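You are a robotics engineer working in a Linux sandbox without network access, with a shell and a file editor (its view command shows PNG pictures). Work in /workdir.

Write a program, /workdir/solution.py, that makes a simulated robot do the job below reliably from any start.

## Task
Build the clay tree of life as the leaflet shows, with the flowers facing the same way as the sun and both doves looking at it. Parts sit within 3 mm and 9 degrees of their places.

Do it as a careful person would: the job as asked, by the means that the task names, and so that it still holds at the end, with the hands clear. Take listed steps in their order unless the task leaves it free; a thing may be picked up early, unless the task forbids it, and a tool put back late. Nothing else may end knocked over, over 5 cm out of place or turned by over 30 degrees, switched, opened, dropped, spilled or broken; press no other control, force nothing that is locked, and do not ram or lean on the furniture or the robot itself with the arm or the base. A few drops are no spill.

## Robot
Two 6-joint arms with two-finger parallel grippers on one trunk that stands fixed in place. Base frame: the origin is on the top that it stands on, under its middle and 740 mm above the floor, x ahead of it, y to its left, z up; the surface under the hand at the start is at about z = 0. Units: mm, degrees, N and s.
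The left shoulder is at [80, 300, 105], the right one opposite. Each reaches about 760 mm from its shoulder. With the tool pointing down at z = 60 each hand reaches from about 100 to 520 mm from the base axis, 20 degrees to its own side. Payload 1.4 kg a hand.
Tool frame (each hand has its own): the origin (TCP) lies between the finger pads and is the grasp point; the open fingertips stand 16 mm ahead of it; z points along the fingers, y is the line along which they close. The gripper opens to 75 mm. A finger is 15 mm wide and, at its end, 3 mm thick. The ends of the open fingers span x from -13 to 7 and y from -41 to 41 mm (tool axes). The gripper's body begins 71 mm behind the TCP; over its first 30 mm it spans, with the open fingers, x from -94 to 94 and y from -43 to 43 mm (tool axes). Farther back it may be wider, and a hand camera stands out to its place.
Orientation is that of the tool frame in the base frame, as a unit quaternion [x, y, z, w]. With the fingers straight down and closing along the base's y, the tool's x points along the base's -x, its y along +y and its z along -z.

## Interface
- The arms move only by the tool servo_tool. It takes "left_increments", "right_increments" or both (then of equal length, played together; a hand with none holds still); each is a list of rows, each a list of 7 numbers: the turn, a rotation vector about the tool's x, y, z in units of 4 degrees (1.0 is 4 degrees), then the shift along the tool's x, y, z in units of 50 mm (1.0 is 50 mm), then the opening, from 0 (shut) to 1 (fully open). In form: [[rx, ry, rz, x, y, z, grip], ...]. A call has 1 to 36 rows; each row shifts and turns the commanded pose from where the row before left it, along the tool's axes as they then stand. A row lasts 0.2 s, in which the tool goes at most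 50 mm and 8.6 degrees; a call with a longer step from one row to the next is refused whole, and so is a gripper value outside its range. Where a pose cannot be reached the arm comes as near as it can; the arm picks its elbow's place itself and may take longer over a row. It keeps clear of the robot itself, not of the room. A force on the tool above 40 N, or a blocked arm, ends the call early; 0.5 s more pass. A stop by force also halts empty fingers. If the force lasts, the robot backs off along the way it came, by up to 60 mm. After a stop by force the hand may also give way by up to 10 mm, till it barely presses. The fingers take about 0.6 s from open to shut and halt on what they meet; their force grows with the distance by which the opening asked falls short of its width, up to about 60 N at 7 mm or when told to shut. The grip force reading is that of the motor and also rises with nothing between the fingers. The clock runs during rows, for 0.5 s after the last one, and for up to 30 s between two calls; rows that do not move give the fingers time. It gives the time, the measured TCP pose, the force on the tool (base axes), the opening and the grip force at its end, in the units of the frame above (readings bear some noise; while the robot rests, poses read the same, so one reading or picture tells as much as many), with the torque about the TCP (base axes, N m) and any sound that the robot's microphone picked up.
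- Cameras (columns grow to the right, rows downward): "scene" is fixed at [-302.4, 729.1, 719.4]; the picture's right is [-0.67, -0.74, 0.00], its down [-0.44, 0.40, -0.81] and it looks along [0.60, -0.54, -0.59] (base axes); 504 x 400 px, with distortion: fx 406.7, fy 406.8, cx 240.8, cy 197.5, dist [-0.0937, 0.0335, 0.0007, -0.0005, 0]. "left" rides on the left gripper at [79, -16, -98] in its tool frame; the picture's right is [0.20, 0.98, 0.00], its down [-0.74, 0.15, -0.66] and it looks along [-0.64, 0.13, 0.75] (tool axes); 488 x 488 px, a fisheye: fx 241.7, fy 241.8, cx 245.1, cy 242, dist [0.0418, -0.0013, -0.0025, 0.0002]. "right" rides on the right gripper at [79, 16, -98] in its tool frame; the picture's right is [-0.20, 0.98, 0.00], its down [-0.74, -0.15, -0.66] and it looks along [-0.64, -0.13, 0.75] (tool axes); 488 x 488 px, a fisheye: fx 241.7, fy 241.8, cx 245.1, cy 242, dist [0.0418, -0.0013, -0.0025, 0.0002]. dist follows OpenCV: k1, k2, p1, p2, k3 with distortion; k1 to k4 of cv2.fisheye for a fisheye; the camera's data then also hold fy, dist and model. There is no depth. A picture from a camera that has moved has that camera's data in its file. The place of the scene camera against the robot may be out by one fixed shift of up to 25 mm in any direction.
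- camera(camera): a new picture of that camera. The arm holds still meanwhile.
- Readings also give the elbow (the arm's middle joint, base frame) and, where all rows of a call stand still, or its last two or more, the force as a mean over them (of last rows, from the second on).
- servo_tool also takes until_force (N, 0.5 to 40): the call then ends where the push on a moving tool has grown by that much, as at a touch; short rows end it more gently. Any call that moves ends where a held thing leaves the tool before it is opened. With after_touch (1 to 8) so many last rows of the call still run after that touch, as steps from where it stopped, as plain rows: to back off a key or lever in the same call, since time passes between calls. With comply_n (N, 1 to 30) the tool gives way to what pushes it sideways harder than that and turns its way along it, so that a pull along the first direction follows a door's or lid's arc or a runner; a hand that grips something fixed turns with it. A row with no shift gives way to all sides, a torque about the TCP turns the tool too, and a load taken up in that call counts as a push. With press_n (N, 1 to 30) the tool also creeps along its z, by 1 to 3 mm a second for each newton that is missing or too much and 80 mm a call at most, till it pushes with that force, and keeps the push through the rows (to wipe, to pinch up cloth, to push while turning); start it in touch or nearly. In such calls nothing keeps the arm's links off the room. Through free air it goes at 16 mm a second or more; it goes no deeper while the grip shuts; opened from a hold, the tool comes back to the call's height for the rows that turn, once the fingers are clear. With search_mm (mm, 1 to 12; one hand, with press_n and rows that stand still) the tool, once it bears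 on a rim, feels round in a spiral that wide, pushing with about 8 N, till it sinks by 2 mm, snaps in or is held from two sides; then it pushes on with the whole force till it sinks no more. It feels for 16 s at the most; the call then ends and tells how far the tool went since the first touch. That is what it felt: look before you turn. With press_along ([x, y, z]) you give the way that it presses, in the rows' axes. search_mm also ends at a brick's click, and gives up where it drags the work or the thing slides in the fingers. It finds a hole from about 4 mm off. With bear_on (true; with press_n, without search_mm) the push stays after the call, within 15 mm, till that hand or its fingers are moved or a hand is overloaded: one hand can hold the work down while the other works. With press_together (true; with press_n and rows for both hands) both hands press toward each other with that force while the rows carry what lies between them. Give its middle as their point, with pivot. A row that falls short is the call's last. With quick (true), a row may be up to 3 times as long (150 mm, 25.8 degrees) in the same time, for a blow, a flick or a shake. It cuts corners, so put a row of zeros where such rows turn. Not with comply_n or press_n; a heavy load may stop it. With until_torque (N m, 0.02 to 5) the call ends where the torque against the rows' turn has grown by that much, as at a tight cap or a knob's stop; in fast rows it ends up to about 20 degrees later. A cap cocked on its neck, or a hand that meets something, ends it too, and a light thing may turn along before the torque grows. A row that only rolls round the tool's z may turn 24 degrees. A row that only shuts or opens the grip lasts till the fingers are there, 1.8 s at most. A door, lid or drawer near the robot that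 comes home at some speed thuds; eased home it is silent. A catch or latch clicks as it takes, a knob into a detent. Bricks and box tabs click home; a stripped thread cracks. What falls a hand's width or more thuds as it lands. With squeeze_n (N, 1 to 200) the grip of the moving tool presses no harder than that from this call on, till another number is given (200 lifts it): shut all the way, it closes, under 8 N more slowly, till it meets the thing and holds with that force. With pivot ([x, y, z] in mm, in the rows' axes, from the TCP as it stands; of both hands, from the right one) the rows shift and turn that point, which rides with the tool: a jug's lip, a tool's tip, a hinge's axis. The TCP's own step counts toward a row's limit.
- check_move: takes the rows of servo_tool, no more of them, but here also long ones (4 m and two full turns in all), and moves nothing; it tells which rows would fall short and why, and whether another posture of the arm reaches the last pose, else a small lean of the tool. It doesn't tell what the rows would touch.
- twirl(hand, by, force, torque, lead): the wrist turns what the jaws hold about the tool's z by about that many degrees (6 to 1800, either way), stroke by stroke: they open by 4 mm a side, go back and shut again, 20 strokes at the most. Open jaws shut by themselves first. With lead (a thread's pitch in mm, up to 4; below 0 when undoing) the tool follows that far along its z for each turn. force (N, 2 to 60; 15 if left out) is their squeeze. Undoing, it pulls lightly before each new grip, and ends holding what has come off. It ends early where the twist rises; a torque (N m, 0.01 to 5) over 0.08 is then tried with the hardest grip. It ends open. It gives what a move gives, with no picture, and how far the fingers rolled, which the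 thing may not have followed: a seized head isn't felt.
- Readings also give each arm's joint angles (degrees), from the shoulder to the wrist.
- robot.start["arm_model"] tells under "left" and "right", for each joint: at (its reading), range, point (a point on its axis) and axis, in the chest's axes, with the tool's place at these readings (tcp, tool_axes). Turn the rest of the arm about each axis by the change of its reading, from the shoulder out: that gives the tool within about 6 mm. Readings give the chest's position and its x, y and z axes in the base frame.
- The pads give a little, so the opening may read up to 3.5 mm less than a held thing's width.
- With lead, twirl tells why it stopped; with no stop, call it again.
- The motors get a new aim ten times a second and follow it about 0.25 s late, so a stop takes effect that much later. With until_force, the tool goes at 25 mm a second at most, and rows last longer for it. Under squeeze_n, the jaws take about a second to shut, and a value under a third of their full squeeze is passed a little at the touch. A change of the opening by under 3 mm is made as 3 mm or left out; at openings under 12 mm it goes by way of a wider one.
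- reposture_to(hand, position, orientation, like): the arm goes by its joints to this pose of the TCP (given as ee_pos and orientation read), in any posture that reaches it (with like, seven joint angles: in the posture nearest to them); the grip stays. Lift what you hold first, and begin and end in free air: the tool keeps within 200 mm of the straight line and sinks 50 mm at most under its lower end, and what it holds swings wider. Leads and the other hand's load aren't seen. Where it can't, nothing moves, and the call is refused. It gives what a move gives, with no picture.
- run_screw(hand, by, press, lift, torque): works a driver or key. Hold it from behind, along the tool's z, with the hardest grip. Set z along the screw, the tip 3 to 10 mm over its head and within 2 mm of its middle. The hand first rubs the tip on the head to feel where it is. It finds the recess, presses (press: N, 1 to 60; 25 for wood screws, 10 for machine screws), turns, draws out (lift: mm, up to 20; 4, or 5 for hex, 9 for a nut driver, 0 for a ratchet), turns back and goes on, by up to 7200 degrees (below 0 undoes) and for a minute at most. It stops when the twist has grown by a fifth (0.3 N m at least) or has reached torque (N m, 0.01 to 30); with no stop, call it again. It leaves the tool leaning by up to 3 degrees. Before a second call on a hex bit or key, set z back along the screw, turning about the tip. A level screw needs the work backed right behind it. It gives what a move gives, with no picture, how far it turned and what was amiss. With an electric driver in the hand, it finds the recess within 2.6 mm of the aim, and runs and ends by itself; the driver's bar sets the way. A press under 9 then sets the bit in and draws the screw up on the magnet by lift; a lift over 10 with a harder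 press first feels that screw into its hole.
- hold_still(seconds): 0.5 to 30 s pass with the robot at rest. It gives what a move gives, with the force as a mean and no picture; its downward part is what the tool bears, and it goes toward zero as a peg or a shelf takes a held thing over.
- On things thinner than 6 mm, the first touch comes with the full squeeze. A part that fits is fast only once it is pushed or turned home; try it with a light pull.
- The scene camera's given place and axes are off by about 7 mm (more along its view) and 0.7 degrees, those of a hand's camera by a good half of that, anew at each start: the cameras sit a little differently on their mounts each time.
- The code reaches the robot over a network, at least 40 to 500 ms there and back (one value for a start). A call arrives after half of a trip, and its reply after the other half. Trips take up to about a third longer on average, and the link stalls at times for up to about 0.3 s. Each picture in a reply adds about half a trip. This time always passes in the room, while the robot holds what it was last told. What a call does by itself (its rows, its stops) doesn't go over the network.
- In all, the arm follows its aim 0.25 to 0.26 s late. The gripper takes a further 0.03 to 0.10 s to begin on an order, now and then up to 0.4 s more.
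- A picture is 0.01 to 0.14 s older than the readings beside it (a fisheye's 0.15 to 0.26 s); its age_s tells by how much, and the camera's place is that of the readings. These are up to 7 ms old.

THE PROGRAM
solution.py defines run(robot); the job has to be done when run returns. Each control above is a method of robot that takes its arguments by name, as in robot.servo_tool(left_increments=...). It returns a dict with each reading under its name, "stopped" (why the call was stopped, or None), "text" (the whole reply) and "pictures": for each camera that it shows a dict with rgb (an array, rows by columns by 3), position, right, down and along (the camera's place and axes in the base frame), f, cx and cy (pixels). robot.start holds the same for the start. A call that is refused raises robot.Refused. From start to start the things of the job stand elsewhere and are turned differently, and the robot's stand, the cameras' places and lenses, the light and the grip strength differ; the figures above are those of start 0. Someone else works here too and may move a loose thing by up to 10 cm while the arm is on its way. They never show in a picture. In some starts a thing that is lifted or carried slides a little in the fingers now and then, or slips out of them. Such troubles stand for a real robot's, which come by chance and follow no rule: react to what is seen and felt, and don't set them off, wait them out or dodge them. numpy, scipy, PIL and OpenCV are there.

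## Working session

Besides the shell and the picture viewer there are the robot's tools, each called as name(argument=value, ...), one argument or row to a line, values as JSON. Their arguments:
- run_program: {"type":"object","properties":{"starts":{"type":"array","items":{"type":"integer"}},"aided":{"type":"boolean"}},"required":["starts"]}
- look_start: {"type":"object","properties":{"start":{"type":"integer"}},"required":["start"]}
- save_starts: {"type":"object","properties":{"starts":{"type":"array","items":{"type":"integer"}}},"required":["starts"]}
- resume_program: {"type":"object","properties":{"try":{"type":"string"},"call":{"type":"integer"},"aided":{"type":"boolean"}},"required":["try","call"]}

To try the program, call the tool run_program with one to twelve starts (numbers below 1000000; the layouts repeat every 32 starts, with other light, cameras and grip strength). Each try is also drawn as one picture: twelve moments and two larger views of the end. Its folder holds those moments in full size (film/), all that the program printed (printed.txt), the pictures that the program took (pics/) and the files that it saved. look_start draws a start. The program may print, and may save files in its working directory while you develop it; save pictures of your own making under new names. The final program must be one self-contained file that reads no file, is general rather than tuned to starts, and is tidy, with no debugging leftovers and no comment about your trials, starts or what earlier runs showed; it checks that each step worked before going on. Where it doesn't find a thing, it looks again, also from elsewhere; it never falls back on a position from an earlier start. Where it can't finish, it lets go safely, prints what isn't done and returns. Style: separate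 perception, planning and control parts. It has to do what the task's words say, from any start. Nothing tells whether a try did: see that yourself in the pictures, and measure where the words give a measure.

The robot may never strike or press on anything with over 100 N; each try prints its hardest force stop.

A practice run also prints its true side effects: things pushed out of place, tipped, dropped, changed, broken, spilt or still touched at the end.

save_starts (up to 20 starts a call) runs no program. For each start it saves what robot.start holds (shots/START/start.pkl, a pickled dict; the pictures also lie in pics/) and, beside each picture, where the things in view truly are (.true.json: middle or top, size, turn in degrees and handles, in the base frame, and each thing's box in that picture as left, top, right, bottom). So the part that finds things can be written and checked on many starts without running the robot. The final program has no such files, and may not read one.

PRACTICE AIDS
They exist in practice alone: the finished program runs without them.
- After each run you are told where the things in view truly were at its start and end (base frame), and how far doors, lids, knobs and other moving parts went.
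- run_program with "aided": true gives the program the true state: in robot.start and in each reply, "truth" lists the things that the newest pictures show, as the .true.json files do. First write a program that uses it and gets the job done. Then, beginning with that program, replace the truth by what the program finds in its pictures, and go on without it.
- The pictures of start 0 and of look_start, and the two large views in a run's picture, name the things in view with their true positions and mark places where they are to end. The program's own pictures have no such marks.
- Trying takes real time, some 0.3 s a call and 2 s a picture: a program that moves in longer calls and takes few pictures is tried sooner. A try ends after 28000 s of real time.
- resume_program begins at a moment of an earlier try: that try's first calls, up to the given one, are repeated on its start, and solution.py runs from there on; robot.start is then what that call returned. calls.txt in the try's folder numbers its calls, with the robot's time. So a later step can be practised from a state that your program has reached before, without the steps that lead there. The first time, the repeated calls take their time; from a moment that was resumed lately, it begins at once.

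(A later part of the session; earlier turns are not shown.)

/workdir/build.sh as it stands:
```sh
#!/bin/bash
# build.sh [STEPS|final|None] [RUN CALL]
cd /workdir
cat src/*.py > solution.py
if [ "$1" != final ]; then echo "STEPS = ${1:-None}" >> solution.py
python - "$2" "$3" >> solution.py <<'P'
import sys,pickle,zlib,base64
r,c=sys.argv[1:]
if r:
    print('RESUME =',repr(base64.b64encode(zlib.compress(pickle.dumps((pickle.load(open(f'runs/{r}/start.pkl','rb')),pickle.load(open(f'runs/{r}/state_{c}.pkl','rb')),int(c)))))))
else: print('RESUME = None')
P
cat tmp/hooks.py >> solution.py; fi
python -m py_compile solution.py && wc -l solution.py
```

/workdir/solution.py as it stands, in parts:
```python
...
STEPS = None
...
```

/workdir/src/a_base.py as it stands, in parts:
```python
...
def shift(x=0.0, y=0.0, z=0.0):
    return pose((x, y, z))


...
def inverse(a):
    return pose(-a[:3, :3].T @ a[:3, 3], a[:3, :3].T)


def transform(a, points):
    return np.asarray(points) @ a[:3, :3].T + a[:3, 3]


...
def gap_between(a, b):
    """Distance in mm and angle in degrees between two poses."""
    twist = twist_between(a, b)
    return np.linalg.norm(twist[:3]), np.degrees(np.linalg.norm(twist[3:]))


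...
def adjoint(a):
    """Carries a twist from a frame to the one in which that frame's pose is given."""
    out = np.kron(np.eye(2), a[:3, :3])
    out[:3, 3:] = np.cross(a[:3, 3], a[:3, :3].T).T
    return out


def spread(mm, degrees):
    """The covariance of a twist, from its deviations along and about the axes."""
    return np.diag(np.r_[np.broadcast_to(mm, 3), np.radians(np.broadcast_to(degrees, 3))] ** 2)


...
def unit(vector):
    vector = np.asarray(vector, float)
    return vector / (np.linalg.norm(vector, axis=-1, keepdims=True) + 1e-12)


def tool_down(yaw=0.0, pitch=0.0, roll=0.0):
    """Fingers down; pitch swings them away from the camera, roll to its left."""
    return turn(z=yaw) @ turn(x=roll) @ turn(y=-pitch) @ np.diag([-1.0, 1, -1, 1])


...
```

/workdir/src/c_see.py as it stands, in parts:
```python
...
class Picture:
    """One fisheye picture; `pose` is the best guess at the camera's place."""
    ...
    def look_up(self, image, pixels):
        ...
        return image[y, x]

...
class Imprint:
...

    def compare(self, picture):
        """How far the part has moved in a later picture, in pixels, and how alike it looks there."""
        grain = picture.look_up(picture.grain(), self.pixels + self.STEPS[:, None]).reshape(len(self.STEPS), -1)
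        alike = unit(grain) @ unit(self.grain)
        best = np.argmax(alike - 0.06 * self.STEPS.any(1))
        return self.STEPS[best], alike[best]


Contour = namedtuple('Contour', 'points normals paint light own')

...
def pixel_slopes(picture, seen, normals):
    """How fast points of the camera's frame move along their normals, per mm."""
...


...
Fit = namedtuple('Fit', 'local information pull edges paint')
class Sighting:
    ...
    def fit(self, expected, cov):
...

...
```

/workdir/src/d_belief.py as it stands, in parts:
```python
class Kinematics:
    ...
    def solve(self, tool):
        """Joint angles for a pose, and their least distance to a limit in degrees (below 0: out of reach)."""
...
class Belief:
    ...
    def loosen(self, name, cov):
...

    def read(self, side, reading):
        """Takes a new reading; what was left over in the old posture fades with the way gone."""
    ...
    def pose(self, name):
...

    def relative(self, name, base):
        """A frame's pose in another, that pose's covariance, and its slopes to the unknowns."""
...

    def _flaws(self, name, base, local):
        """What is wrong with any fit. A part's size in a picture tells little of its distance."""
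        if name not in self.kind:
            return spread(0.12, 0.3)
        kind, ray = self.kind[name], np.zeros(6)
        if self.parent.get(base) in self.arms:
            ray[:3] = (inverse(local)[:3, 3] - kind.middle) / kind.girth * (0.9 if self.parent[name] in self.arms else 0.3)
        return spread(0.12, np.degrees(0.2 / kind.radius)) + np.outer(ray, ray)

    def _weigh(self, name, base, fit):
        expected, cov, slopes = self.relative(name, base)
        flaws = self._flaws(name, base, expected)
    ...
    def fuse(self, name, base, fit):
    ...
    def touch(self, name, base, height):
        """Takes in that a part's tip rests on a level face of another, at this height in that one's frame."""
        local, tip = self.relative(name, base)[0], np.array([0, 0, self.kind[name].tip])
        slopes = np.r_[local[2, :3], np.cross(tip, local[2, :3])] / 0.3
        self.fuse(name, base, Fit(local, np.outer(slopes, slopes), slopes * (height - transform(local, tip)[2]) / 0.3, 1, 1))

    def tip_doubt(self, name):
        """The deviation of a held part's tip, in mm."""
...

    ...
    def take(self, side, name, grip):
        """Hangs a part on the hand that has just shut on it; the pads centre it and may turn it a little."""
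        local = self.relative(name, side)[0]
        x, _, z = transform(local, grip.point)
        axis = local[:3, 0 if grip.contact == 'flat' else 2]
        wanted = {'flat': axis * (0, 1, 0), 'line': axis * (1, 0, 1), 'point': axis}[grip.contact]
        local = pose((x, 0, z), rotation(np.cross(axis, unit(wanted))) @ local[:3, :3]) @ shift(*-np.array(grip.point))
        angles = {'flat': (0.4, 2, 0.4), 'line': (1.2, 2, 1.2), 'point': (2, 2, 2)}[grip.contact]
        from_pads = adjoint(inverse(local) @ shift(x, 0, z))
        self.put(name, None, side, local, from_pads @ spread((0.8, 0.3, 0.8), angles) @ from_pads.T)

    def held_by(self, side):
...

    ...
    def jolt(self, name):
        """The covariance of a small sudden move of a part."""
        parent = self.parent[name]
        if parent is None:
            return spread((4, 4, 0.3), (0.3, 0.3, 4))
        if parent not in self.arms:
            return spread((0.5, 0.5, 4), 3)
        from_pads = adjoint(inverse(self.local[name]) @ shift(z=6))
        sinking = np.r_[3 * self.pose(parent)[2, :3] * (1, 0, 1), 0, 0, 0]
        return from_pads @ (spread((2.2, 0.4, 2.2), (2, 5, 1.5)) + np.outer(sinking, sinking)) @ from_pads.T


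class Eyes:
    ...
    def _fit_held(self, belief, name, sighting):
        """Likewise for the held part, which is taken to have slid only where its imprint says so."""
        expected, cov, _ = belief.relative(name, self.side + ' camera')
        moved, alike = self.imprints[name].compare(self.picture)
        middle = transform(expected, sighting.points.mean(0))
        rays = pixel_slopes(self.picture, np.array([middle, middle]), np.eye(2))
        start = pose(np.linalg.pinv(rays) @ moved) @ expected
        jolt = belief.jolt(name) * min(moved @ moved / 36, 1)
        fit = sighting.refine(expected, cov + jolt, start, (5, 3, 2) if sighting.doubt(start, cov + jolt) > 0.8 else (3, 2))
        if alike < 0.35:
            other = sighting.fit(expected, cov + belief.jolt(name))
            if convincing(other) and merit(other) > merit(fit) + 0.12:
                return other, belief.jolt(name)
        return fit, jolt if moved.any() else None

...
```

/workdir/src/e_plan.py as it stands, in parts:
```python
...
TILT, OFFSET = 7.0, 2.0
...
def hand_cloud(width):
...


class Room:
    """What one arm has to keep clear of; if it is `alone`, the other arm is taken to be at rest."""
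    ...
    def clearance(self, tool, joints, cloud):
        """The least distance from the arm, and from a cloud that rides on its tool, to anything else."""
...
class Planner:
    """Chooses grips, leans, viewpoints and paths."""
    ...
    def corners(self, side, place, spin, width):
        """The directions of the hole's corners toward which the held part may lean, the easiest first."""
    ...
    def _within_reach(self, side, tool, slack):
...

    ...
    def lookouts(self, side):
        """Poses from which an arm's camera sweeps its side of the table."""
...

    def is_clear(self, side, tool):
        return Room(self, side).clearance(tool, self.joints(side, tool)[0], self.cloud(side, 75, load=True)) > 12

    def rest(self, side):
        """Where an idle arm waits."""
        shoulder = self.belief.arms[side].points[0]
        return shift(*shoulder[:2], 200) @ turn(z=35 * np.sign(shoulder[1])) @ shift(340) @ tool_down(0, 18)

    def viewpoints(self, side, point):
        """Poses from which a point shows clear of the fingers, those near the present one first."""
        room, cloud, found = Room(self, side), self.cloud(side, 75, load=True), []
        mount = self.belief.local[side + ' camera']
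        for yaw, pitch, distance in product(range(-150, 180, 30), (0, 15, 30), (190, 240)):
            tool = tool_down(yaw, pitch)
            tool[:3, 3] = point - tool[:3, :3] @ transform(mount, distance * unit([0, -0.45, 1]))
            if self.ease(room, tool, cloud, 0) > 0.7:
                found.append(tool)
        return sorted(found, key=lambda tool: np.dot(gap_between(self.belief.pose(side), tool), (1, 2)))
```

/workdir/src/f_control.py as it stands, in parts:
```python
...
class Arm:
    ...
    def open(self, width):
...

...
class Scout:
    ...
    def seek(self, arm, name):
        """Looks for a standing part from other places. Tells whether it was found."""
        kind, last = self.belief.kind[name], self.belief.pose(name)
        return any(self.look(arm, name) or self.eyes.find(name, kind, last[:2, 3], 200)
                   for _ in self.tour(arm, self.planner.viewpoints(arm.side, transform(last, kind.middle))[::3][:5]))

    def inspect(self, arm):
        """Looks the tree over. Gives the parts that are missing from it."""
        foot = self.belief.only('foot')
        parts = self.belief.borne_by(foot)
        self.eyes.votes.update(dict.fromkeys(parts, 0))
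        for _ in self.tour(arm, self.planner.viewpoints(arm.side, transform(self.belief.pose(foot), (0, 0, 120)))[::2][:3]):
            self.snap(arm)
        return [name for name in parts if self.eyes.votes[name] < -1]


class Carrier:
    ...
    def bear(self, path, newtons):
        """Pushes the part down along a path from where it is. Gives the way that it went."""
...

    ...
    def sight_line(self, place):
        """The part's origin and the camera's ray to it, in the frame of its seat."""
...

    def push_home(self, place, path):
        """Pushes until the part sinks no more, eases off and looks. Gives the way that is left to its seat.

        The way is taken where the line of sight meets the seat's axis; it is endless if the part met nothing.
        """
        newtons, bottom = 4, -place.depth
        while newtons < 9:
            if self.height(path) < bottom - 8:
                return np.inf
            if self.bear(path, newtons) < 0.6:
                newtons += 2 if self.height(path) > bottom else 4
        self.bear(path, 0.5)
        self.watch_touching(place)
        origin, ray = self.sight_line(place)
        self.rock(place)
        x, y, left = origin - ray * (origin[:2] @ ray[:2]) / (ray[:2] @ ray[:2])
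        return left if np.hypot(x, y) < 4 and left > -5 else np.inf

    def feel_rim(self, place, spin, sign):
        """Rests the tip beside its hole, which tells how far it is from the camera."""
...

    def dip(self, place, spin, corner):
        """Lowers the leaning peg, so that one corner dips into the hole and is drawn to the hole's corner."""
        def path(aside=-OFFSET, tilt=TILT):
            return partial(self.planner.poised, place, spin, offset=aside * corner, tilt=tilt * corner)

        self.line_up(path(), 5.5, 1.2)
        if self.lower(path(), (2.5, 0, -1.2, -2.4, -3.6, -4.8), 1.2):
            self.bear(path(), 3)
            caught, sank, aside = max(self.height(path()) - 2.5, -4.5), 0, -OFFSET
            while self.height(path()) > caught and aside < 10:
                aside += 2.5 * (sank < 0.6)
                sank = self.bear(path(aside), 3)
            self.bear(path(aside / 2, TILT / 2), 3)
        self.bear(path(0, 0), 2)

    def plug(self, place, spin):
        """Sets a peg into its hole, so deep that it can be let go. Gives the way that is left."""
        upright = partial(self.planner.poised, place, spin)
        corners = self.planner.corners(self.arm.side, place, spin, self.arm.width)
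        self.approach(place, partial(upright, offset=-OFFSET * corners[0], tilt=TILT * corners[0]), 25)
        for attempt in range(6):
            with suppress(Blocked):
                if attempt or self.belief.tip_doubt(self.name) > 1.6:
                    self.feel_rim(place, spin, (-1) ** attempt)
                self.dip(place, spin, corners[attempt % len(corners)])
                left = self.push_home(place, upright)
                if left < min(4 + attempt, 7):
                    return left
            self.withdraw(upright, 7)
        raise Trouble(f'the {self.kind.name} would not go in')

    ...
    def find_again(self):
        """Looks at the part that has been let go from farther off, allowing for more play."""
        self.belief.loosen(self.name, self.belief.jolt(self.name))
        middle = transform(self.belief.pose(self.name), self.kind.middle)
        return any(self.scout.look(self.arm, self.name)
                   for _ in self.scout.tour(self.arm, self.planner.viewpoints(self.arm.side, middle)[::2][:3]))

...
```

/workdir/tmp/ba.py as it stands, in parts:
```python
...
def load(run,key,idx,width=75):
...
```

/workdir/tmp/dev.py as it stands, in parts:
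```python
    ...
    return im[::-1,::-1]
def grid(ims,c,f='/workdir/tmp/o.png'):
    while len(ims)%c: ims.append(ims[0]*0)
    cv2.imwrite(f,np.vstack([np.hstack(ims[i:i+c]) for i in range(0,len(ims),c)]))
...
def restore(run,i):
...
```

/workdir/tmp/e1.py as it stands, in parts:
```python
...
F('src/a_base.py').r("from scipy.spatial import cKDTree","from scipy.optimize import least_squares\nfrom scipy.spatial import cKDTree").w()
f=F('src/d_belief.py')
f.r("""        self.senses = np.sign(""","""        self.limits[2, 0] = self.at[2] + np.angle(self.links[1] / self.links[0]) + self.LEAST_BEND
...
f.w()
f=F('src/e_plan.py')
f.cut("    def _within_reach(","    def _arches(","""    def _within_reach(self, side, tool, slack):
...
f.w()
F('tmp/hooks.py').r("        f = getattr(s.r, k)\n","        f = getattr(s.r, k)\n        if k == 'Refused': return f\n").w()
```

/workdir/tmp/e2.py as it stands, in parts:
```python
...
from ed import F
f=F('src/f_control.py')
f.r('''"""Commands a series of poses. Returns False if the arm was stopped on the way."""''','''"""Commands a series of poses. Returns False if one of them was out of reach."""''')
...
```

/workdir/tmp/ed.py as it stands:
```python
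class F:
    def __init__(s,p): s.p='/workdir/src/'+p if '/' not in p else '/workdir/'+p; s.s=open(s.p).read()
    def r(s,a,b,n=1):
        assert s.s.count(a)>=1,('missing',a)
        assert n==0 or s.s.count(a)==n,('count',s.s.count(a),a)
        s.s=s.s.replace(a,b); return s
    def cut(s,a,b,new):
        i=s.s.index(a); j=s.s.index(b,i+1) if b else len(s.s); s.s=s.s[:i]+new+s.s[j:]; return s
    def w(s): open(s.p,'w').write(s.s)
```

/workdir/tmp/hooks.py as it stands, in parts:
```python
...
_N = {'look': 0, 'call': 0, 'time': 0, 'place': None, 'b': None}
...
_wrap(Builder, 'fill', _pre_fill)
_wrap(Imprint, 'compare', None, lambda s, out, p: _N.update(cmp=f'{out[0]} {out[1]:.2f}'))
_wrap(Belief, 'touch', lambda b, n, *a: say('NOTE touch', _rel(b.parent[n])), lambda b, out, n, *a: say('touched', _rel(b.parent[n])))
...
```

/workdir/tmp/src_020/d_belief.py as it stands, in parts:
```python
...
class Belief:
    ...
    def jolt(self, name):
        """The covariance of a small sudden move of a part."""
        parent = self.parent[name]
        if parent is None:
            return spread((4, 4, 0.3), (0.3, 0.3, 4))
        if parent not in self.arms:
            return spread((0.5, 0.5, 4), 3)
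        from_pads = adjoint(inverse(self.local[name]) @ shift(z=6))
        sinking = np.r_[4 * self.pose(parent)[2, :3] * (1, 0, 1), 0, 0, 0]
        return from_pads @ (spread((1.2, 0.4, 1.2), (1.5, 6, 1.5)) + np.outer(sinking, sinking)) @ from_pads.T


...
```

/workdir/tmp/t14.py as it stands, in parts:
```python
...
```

```bash
cd /workdir; for s in 19 22 21; do sed -n '/inspect$/,$p' runs/022_start$s/log.txt | cut -c1-110; done; grep -E "look.*T\[fo1|look.*T\[grbo1" runs/022_start21/log.txt | sed -E 's/^([0-9]+) look ([0-9]+).*(T\[(fo1|grbo1)[^]]*\])$/\1 \3/' | awk 'NR%6==0' | cut -c1-100
```

```text
856 inspect
857    r 7 257.3,103.2,207.2 lag -1.1,2.9,-0.4 F -0,0,1 w 26.4 
858 look 198 r absent ['dove 1', 'dove 2'] ri:82/68 fo1:74/78 grbo1:80/85 tebo1:70/87 yefl2:49/88 ca1:96/100 b
858 inspected {'fo1': 148, 'grbo1': 1, 'tebo1': 1, 'be1': 0, 'be2': 1, 'cr1': 0, 'blfl1': 1, 'blfl2': 0, 'ap1'
860    r 65 333.1,-493.0,197.5 lag 5.7,-1.3,2.6 F 1,-0,2 w 26.4 
1122 inspect
1123    r 3 218.3,30.7,237.5 lag 0.6,1.7,2.8 F 1,2,2 w 26.2 
1124 look 237 r ri:86/83 fo1:83/79 tebo1:78/87 cr1:80/94 do2:76/93 grbo1:67/80 blfl1:71/87 yefl2:44/87 ca2:96/
1125    r 9 207.9,67.5,207.8 lag 0.6,-0.3,-1.9 F -0,-1,-0 w 26.2 
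1126 look 238 r ri:72/60 fo1:75/75 do2:35/74 tebo1:76/89 grbo1:86/86 yefl2:56/88 ca2:95/100 be2:86/79 blfl1:58
1126 inspected {'grbo1': 2, 'tebo1': 2, 'be1': 2, 'be2': 2, 'cr1': 1, 'fo1': 178, 'pifl1': 2, 'yefl1': 2, 'yef
1128    r 62 335.8,-494.4,198.0 lag 3.0,-0.5,2.0 F 2,-1,2 w 26.2 
732 inspect
733    r 5 217.7,24.6,238.6 lag 0.4,3.0,1.3 F 1,2,2 w 26.2 
734 look 175 r ri:93/82 fo1:82/78 tebo1:81/84 cr1:78/94 do1:68/94 grbo1:70/81 blfl1:69/85 ca2:94/100 ap2:68/89
735    r 9 211.0,65.1,207.6 lag -1.9,-0.3,-2.0 F 0,-2,-1 w 26.2 
736 look 176 r absent ['dove 2'] ri:68/65 fo1:71/72 tebo1:82/87 grbo1:80/85 yefl1:60/90 be2:78/78 ca2:96/100 b
736 inspected {'grbo1': 2, 'tebo1': 2, 'be1': 1, 'be2': 2, 'cr1': 1, 'fo1': 140, 'pifl1': 2, 'yefl1': 1, 'yefl
738    r 57 334.6,-492.6,195.2 lag 4.4,-1.3,4.9 F 2,-0,1 w 26.2 
38 T[fo1 2.6,2.8,112.9 tilt 0/0.1 yaw 0.5]
77 T[grbo1 2.9,1.7,-1.5 tilt 0/0.2 yaw 0.3]
114 T[grbo1 2.6,2.1,-0.7 tilt 1/1.3 yaw 0.4]
131 T[grbo1 3.0,2.4,-1.3 tilt 0/0.2 yaw 0.4]
167 T[grbo1 2.6,2.4,-1.4 tilt 0/0.3 yaw 0.5]
201 T[grbo1 2.4,2.5,-1.1 tilt 0/0.1 yaw 0.6]
235 T[grbo1 2.3,2.8,-0.4 tilt 2/1.3 yaw 0.4]
253 T[grbo1 2.7,1.9,-1.2 tilt 0/0.1 yaw 0.4]
289 T[grbo1 2.8,1.7,-1.1 tilt 0/0.1 yaw 0.6]
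321 T[grbo1 2.6,1.8,-1.2 tilt 0/0.0 yaw 0.6]
341 T[fo1 2.4,1.8,-28.0 tilt 0/0.1 yaw 0.5]
378 T[fo1 3.0,1.7,-9.1 tilt 0/0.2 yaw -15.4]
397 T[fo1 3.2,1.7,-9.0 tilt 0/0.1 yaw -15.3]
581 T[fo1 2.2,0.8,-9.0 tilt 0/0.2 yaw -16.2]
610 T[fo1 2.6,1.1,-9.0 tilt 0/0.2 yaw -16.2]
629 T[fo1 2.4,0.9,-9.0 tilt 0/0.2 yaw -16.3]
```

```bash
cd /workdir; cat > tmp/e3.py <<'E'
import sys; sys.path.insert(0,'/workdir/tmp')
from ed import F
f=F('src/e_plan.py')
f.cut("    def is_clear(","    def rest(",'''    def is_clear(self, side, tool, room=None):
        """Whether a pose is in reach and well away from everything, however far the fingers are open."""
        if self.belief.arms[side].solve(tool)[1] < -12:
            return False
        joints = self._within_reach(side, tool, 0.03)
        cloud = np.vstack([self.cloud(side, 75, load=True), hand_cloud(20)])
        return (room or Room(self, side)).clearance(tool, joints, cloud) > 22

''')
f.cut("        room, cloud, found = Room(self, side), self.cloud(side, 75, load=True), []",None,'''        room, mount, found = Room(self, side), self.belief.local[side + ' camera'], []
        for yaw, pitch, distance in product(range(-150, 180, 30), (0, 15, 30, 45), (200, 250)):
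            tool = tool_down(yaw, pitch)
            tool[:3, 3] = point - tool[:3, :3] @ transform(mount, distance * unit([0, -0.45, 1]))
            if self.joints(side, tool)[1] > 6 and self.is_clear(side, tool, room):
                found.append(tool)
        return sorted(found, key=lambda tool: np.dot(gap_between(self.belief.pose(side), tool), (1, 2)))
''')
f.w()
f=F('src/c_see.py')
f.cut("    def compare(self, picture):","Contour = ",'''    def compare(self, picture, downward):
        """How far the part has moved in a later picture, in pixels, and how alike it looks there.

        Parts slide down, so a move in another direction needs more proof.
        """
        grain = picture.look_up(picture.grain(), self.pixels + self.STEPS[:, None]).reshape(len(self.STEPS), -1)
        alike = unit(grain) @ unit(self.grain)
        astray = np.linalg.norm(self.STEPS - np.outer(np.maximum(self.STEPS @ downward, 0), downward), axis=1)
        best = np.argmax(alike - 0.06 * self.STEPS.any(1) - 0.06 * np.clip(astray - 1.5, 0, 4))
        return self.STEPS[best], alike[best]


''')
f.w()
f=F('src/d_belief.py')
f.r("""        moved, alike = self.imprints[name].compare(self.picture)
        middle = transform(expected, sighting.points.mean(0))
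        rays = pixel_slopes(self.picture, np.array([middle, middle]), np.eye(2))
""","""        middle = transform(expected, sighting.points.mean(0))
        rays = pixel_slopes(self.picture, np.array([middle, middle]), np.eye(2))
        moved, alike = self.imprints[name].compare(self.picture, unit(rays @ -self.picture.pose[2, :3]))
""")
f.r("""        kind, ray = self.kind[name], np.zeros(6)
        if self.parent.get(base) in self.arms:
            ray[:3] = (inverse(local)[:3, 3] - kind.middle) / kind.girth * (0.9 if self.parent[name] in self.arms else 0.3)
        return spread(0.12, np.degrees(0.2 / kind.radius)) + np.outer(ray, ray)
""","""        kind, ray = self.kind[name], np.zeros(6)
        factor = 3 if self.parent[name] in self.arms else 1
        if self.parent.get(base) in self.arms:
            ray[:3] = (inverse(local)[:3, 3] - kind.middle) / kind.girth * 0.3 * factor
        about_middle = adjoint(shift(*kind.middle))
        return about_middle @ spread(0.12, np.degrees(0.2 * factor / kind.radius)) @ about_middle.T + np.outer(ray, ray)
""")
f.r('''"""What is wrong with any fit. A part's size in a picture tells little of its distance."""''','''"""What is wrong with any fit, above all of a held part. A part's size tells little of its distance."""''')
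f.r("{'flat': (0.4, 2, 0.4), 'line': (1.2, 2, 1.2), 'point': (2, 2, 2)}","{'flat': (0.4, 0.8, 0.4), 'line': (0.8, 0.8, 0.8), 'point': (1.2, 1.2, 1.2)}")
f.r("sinking = np.r_[3 * self.pose(parent)","sinking = np.r_[4 * self.pose(parent)")
f.r("spread((2.2, 0.4, 2.2), (2, 5, 1.5))","spread((1.5, 0.4, 1.5), (1.2, 2.5, 1.2))")
f.r("""        self.fuse(name, base, Fit(local, np.outer(slopes, slopes), slopes * (height - transform(local, tip)[2]) / 0.3, 1, 1))
""","""        miss = height - transform(local, tip)[2]
        if abs(miss) > 2:
            self.loosen(name, self.jolt(name))
        self.fuse(name, base, Fit(local, np.outer(slopes, slopes), slopes * miss / 0.3, 1, 1))
""")
f.w()
f=F('src/f_control.py')
f.r("(origin[:2] @ ray[:2]) / (ray[:2] @ ray[:2])","(origin[:2] @ ray[:2]) / (ray[:2] @ ray[:2] + 0.1)")
f.r("""    def dip(self, place, spin, corner):""","""    def dip(self, place, spin, corner, farther):""")
f.r("""        def path(aside=-OFFSET, tilt=TILT):
            return partial(self.planner.poised, place, spin, offset=aside * corner, tilt=tilt * corner)
""","""        away = farther * unit(self.sight_line(place)[1][:2])

        def path(aside=-OFFSET, tilt=TILT):
            return partial(self.planner.poised, place, spin, offset=away + aside * corner, tilt=tilt * corner)
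""")
f.r("""        for attempt in range(6):
            with suppress(Blocked):
                if attempt or self.belief.tip_doubt(self.name) > 1.6:
                    self.feel_rim(place, spin, (-1) ** attempt)
                self.dip(place, spin, corners[attempt % len(corners)])
                left = self.push_home(place, upright)
""","""        for attempt, farther in enumerate((0, 0, 2.5, -2.5, 0, 4.5, -4.5, 0)):
            with suppress(Blocked):
                if not farther and (attempt or self.belief.tip_doubt(self.name) > 1.6):
                    self.feel_rim(place, spin, (-1) ** attempt)
                left = self.push_home(place, self.dip(place, spin, corners[attempt % len(corners)], farther))
""")
f.r("""        self.bear(path(0, 0), 2)
""","""        self.bear(path(0, 0), 2)
        return path(0, 0)
""")
f.r('''is drawn to the hole's corner."""''','''is drawn to the hole's corner.

        The aim is so much farther from the camera. Gives the upright path that it ends on.
        """''')
f.w()
F('tmp/hooks.py').r("lambda s, out, p: _N.update","lambda s, out, p, d: _N.update").w()
E
python tmp/e3.py; cat > tmp/t16.py <<'E'
exec(open('tmp/dev.py').read())
# replay all held looks of runs: imprint decisions with the gravity prior
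import re,multiprocessing as mp
def one(run):
    out=[]; log=open(f'runs/{run}/log.txt').read()
    for m in re.finditer(r'look (\d+) .*inhand',log):
        i=int(m[1]); B,E,side,data,width,focus=restore(run,i); name=B.held_by(side)
        if name not in E.imprints: continue
        p=Picture(data,E.cast[side]); p.pose=B.pose(side+' camera'); mid=transform(B.relative(name,side+' camera')[0],B.kind[name].middle)
        rays=pixel_slopes(p,np.array([mid,mid]),np.eye(2)); g=unit(rays@-p.pose[2,:3]); I=E.imprints[name]
        mv,al=I.compare(p,g)
        gr=p.look_up(p.grain(),I.pixels+I.STEPS[:,None]).reshape(len(I.STEPS),-1); a=unit(gr)@unit(I.grain); b=np.argmax(a-0.06*I.STEPS.any(1))
        if mv.any() or I.STEPS[b].any() or al<0.45: out.append(f'{run} {i} {name} old {I.STEPS[b]} {a[b]:.2f} zero {a[len(a)//2]:.2f} new {mv} g {g}')
    return out
runs=sorted(os.path.basename(d) for d in glob.glob('runs/'+sys.argv[1]+'*'))
with mp.Pool(4) as P:
    for o in P.map(one,runs): print(*o,sep='\n',end='\n' if o else '')
E
nproc; OMP_NUM_THREADS=1 python tmp/t16.py 022
```

```text
2
022_start16 163 dove 2 old [0 0] 0.32 zero 0.32 new [0 0] g [-0.13 -0.99]
022_start17 85 bead 1 old [0 3] 0.69 zero 0.42 new [0 2] g [-0.34 -0.94]
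022_start17 101 teal bough 1 old [0 1] 0.81 zero 0.75 new [0 1] g [ 0.32 -0.95]
022_start17 167 dove 1 old [0 0] 0.26 zero 0.26 new [0 0] g [-0.14 -0.99]
022_start18 21 green bough 1 old [1 2] 0.76 zero 0.60 new [1 1] g [-0.15 -0.99]
022_start18 88 bead 1 old [0 2] 0.89 zero 0.71 new [0 2] g [-0.4  -0.92]
022_start18 107 yellow flower 2 old [-1 -8] 0.66 zero 0.11 new [-1 -8] g [-0.02 -1.  ]
022_start18 150 bead 2 old [ 1 -2] 0.68 zero 0.58 new [ 1 -2] g [ 0.1  -0.99]
022_start18 169 dove 2 old [0 0] 0.36 zero 0.36 new [0 0] g [-0.13 -0.99]
022_start18 176 dove 1 old [-1 -6] 0.53 zero 0.05 new [-1 -6] g [-0.01 -1.  ]
022_start19 187 dove 2 old [0 0] 0.20 zero 0.20 new [0 0] g [-0.17 -0.98]
022_start20 16 green bough 1 old [ 4 -6] 0.64 zero 0.13 new [ 4 -7] g [ 0.31 -0.95]
022_start20 21 green bough 1 old [-1  1] 0.75 zero 0.64 new [-1  1] g [ 0.33 -0.95]
022_start20 169 dove 2 old [0 0] 0.31 zero 0.31 new [0 0] g [-0.13 -0.99]
022_start21 164 dove 2 old [0 0] 0.16 zero 0.16 new [0 0] g [-0.13 -0.99]
022_start22 22 green bough 1 old [-1  1] 0.78 zero 0.66 new [-1  1] g [ 0.32 -0.95]
022_start22 66 candle 1 old [1 5] 0.54 zero 0.48 new [0 0] g [-0.08 -1.  ]
022_start22 226 dove 1 old [0 0] 0.28 zero 0.28 new [0 0] g [-0.13 -0.99]
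022_start23 18 green bough 1 old [ 4 -8] 0.56 zero 0.15 new [ 4 -8] g [ 0.31 -0.95]
022_start23 172 dove 2 old [0 0] 0.31 zero 0.31 new [0 0] g [-0.12 -0.99]
022_start24 21 green bough 1 old [-1  1] 0.82 zero 0.68 new [-1  1] g [ 0.33 -0.94]
022_start24 64 candle 1 old [0 0] 0.42 zero 0.42 new [0 0] g [-0.24 -0.97]
022_start24 84 bead 1 old [0 3] 0.90 zero 0.66 new [0 2] g [-0.52 -0.86]
022_start24 164 dove 2 old [0 0] 0.25 zero 0.25 new [0 0] g [-0.13 -0.99]
022_start25 21 green bough 1 old [1 2] 0.78 zero 0.61 new [1 1] g [-0.13 -0.99]
022_start25 169 dove 1 old [0 0] 0.17 zero 0.17 new [0 0] g [-0.14 -0.99]
022_start26 175 dove 2 old [0 0] 0.25 zero 0.25 new [0 0] g [-0.13 -0.99]
022_start27 100 teal bough 1 old [-1  1] 0.79 zero 0.70 new [-1  1] g [ 0.34 -0.94]
022_start27 143 bead 2 old [  1 -14] 0.18 zero 0.10 new [  1 -14] g [ 0.09 -1.  ]
022_start27 154 crown 1 old [ 1 -3] 0.46 zero 0.37 new [ 1 -3] g [ 0.15 -0.99]
022_start27 166 dove 2 old [0 0] 0.24 zero 0.24 new [0 0] g [-0.13 -0.99]
```

```bash
cd /workdir; grep -E "look (14[2-6]|15[3-5]) |jolt" runs/022_start27/log.txt | cut -c1-250; python tmp/t14.py "[('022_start27',i) for i in (142,143,153,154)]+[('022_start21',i) for i in (163,164)]"
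```

```text
269 NOTE jolt [0 0] 0.52 yellow flower 2 1.0,-1.5,-0.0,-0.0,0.0,-2.9
402 NOTE jolt [-1  1] 0.79 teal bough 1 -0.1,-0.2,0.6,-0.2,0.5,0.1
562 look 142 l le:93/92 cr1:83/96 be2:92/97 grbo1:81/91  
564 NOTE jolt [  1 -14] 0.18 bead 2 -0.2,-0.1,-15.3,-1.1,-1.8,-0.3
564 look 143 l be2:90/97 fo1:83/83 inhand 10.9,-0.1,42.1 T[be2 -3.7,0.5,-1.1 tilt 0/2.8 yaw -6.7] T[fo1 -1.1,1.8,-8.9 tilt 0/0.2 yaw -16.3]
567 look 144 l be2:90/97 fo1:85/83 tip 1.5,1.0,13.1 lean 0.1,-0.2 yaw 0.5 inhand 9.9,0.1,43.4 sd 1.2 T[be2 -1.9,2.5,-0.0 tilt 3/0.2 yaw -6.8] T[fo1 -1.1,1.7,-8.9 tilt 0/0.2 yaw -16.3]
570 look 145 l be2:88/98 fo1:84/79 tip 1.4,-0.4,5.1 lean -0.4,0.2 yaw 0.7 inhand 9.8,0.1,43.6 sd 1.1 T[be2 -1.6,1.8,-0.0 tilt 2/0.4 yaw -6.9] T[fo1 -1.1,1.8,-8.9 tilt 0/0.2 yaw -16.3]
576 look 146 l be2:86/98 fo1:81/77 tip 1.0,0.1,-8.3 lean 0.3,-0.2 yaw 0.3 inhand 9.7,0.1,43.8 sd 1.0 T[be2 -1.3,2.5,0.4 tilt 3/0.4 yaw -7.6] T[fo1 -1.1,1.7,-8.9 tilt 0/0.2 yaw -16.3]
605 look 153 l cr1:74/88 inhand 36.8,0.3,42.2 T[cr1 -5.3,0.6,-0.4 tilt 0/1.0 yaw 0.8] T[fo1 -0.7,2.1,-8.9 tilt 0/0.1 yaw -16.2]
609 NOTE jolt [ 1 -3] 0.46 crown 1 1.8,2.2,-1.7,2.4,-1.7,0.3
609 look 154 l cr1:72/92 fo1:78/71 tip -1.2,3.2,11.3 lean -0.9,-2.9 yaw -0.1 inhand 36.7,2.6,44.6 sd 1.0 T[cr1 -1.1,2.9,-0.8 tilt 4/2.9 yaw 1.0] T[fo1 -0.6,2.2,-8.9 tilt 0/0.1 yaw -16.2]
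613 look 155 l cr1:72/93 fo1:81/73 tip -0.3,-0.8,4.7 lean 0.3,0.1 yaw -0.2 inhand 36.6,2.6,44.7 sd 0.8 T[cr1 -0.9,2.7,-0.2 tilt 1/0.4 yaw 0.9] T[fo1 -0.7,2.0,-8.9 tilt 0/0.1 yaw -16.3]
```

View /workdir/tmp/o.png

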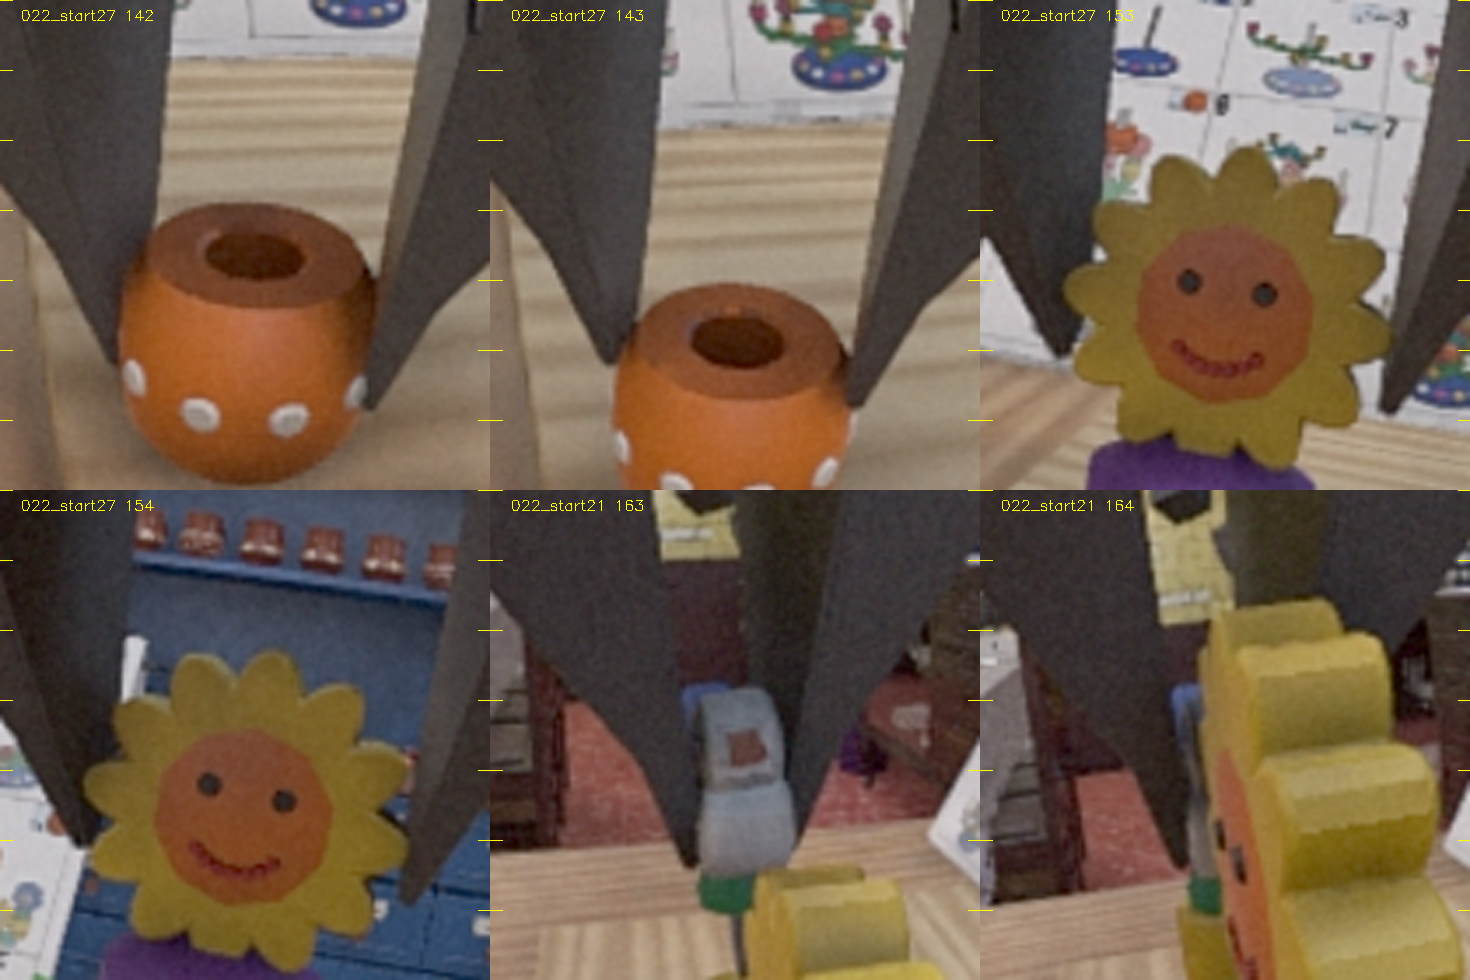

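```bash
cd /workdir; python - <<'E'
import sys; sys.path.insert(0,'/workdir/tmp')
from ed import F
F('src/c_see.py').r("np.array(list(product(range(-14, 15), repeat=2)))","np.array(list(product(range(-12, 13), range(-28, 9))))").w()
E
cat > tmp/t17.py <<'E'
exec(open('tmp/dev.py').read())
for run,i in (('022_start21',175),('022_start19',197)):
    B,E,side,data,width,focus=restore(run,i); P=Planner(B); vars(P).update(pickle.load(open(f'runs/{run}/looks/{i}.pkl','rb'))[0]['planner'])
    t=time.time()
    for pt in (transform(B.pose('foot 1'),(0,0,120)),transform(B.pose('dove 1'),(0,0,20)),transform(B.pose('apple 1'),(0,0,20)),transform(B.pose('apple 2'),(0,0,20)),transform(B.pose('foot 1'),(0,0,80))):
        v=P.viewpoints(side,pt); print(pt,len(v),[x[:3,3].round() for x in v[:3]])
    print(time.time()-t)
for run in ('022_start21','022_start19'):
    B,E,side,data,width,focus=restore(run,11); P=Planner(B)
    for s in B.arms: print(s,[int(P.is_clear(s,t)) for t in P.lookouts(s)],[round(P.joints(s,t)[1]) for t in P.lookouts(s)])
E
python tmp/t17.py; ./build.sh None
```

```text
[217.78  88.31 119.99] 0 []
[217.87  33.4  204.42] 4 [array([221., -21., 285.]), array([193., -15., 285.]), array([218., -65., 309.])]
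[279.71  87.48  87.54] 0 []
[155.74  89.6   87.49] 0 []
[217.7   88.29  79.99] 0 []
1.7106592655181885
[265.36 134.24 119.84] 0 []
[264.63  79.27 202.62] 4 [array([271.,  20., 284.]), array([240.,  24., 284.]), array([268., -24., 308.])]
[326.91 133.39  87.29] 1 [array([330.,  30., 193.])]
[202.9  135.39  87.54] 0 []
[265.18 134.26  79.84] 0 []
1.3663618564605713
left [1, 1, 1, 1, 1, 1, 1, 1, 1, 1] [5, 5, 4, 4, 1, 5, 4, 5, 4, 3]
right [1, 1, 1, 1, 1, 1, 1, 1, 1, 1] [7, 5, 5, 6, 4, 7, 6, 7, 6, 4]
left [1, 1, 1, 1, 1, 1, 1, 1, 1, 1] [4, 4, 3, 4, 0, 4, 3, 4, 3, 2]
right [1, 1, 1, 1, 1, 1, 1, 1, 1, 1] [9, 7, 8, 9, 7, 9, 9, 9, 9, 6]
2191 solution.py
```

```bash
cd /workdir; python - <<'E'
import sys; sys.path.insert(0,'/workdir/tmp')
from ed import F
f=F('src/e_plan.py')
f.cut("    def viewpoints(",None,'''    def viewpoints(self, side, point, count):
        """Poses from which a point shows clear of the fingers: well apart, and the handiest first."""
        room, mount, options, chosen = Room(self, side), self.belief.local[side + ' camera'], [], []
        for yaw, pitch, distance, ahead in product(range(-150, 180, 30), range(0, 60, 15), (200, 260, 320), (0.45, 0.8)):
            tool = tool_down(yaw, pitch)
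            tool[:3, 3] = point - tool[:3, :3] @ transform(mount, distance * unit([0, -ahead, 1]))
            options.append((np.dot(gap_between(self.belief.pose(side), tool), (1, 2)) + 1.5 * distance, tool))
        for _, tool in sorted(options, key=lambda option: option[0]):
            if (len(chosen) < count and all(gap_between(tool, other)[0] > 50 for other in chosen)
                    and self.joints(side, tool)[1] > 2 and self.is_clear(side, tool, room)):
                chosen.append(tool)
        return chosen
''')
f.w()
f=F('src/f_control.py')
f.r("transform(last, kind.middle))[::3][:5]))","transform(last, kind.middle), 5)))")
f.r("(0, 0, 120)))[::2][:3]):","(0, 0, 120)), 3)):")
f.r("self.planner.viewpoints(self.arm.side, middle)[::2][:3]))","self.planner.viewpoints(self.arm.side, middle, 3)))")
f.w()
E
sed -i 's/P.viewpoints(side,pt)/P.viewpoints(side,pt,3)/' tmp/t17.py; python tmp/t17.py | head -12; ./build.sh None
```

```text
[217.78  88.31 119.99] 3 [array([229.,  18., 282.]), array([271.,  -5., 229.]), array([164.,  -4., 229.])]
[217.87  33.4  204.42] 3 [array([221., -21., 285.]), array([230.,   7., 325.]), array([217., -74., 314.])]
[279.71  87.48  87.54] 3 [array([303.,  71., 209.]), array([291.,  17., 249.]), array([279., -20., 197.])]
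[155.74  89.6   87.49] 3 [array([167.,  64., 262.]), array([155., -18., 197.]), array([151., -29., 262.])]
[217.7   88.29  79.99] 3 [array([271.,  -5., 189.]), array([164.,  -4., 189.]), array([213., -30., 255.])]
2.2643346786499023
[265.36 134.24 119.84] 3 [array([268.,  54., 255.]), array([212.,  36., 230.]), array([280.,  15., 323.])]
[264.63  79.27 202.62] 3 [array([271.,  20., 284.]), array([267., -33., 313.]), array([211., -19., 313.])]
[326.91 133.39  87.29] 3 [array([343., 102., 209.]), array([342.,  58., 250.]), array([330.,  21., 197.])]
[202.9  135.39  87.54] 3 [array([206.,  23., 198.]), array([179.,  62., 250.]), array([202.,  12., 264.])]
[265.18 134.26  79.84] 3 [array([212.,  36., 190.]), array([324.,  38., 190.]), array([265.,  11., 256.])]
1.7502548694610596
2194 solution.py
```

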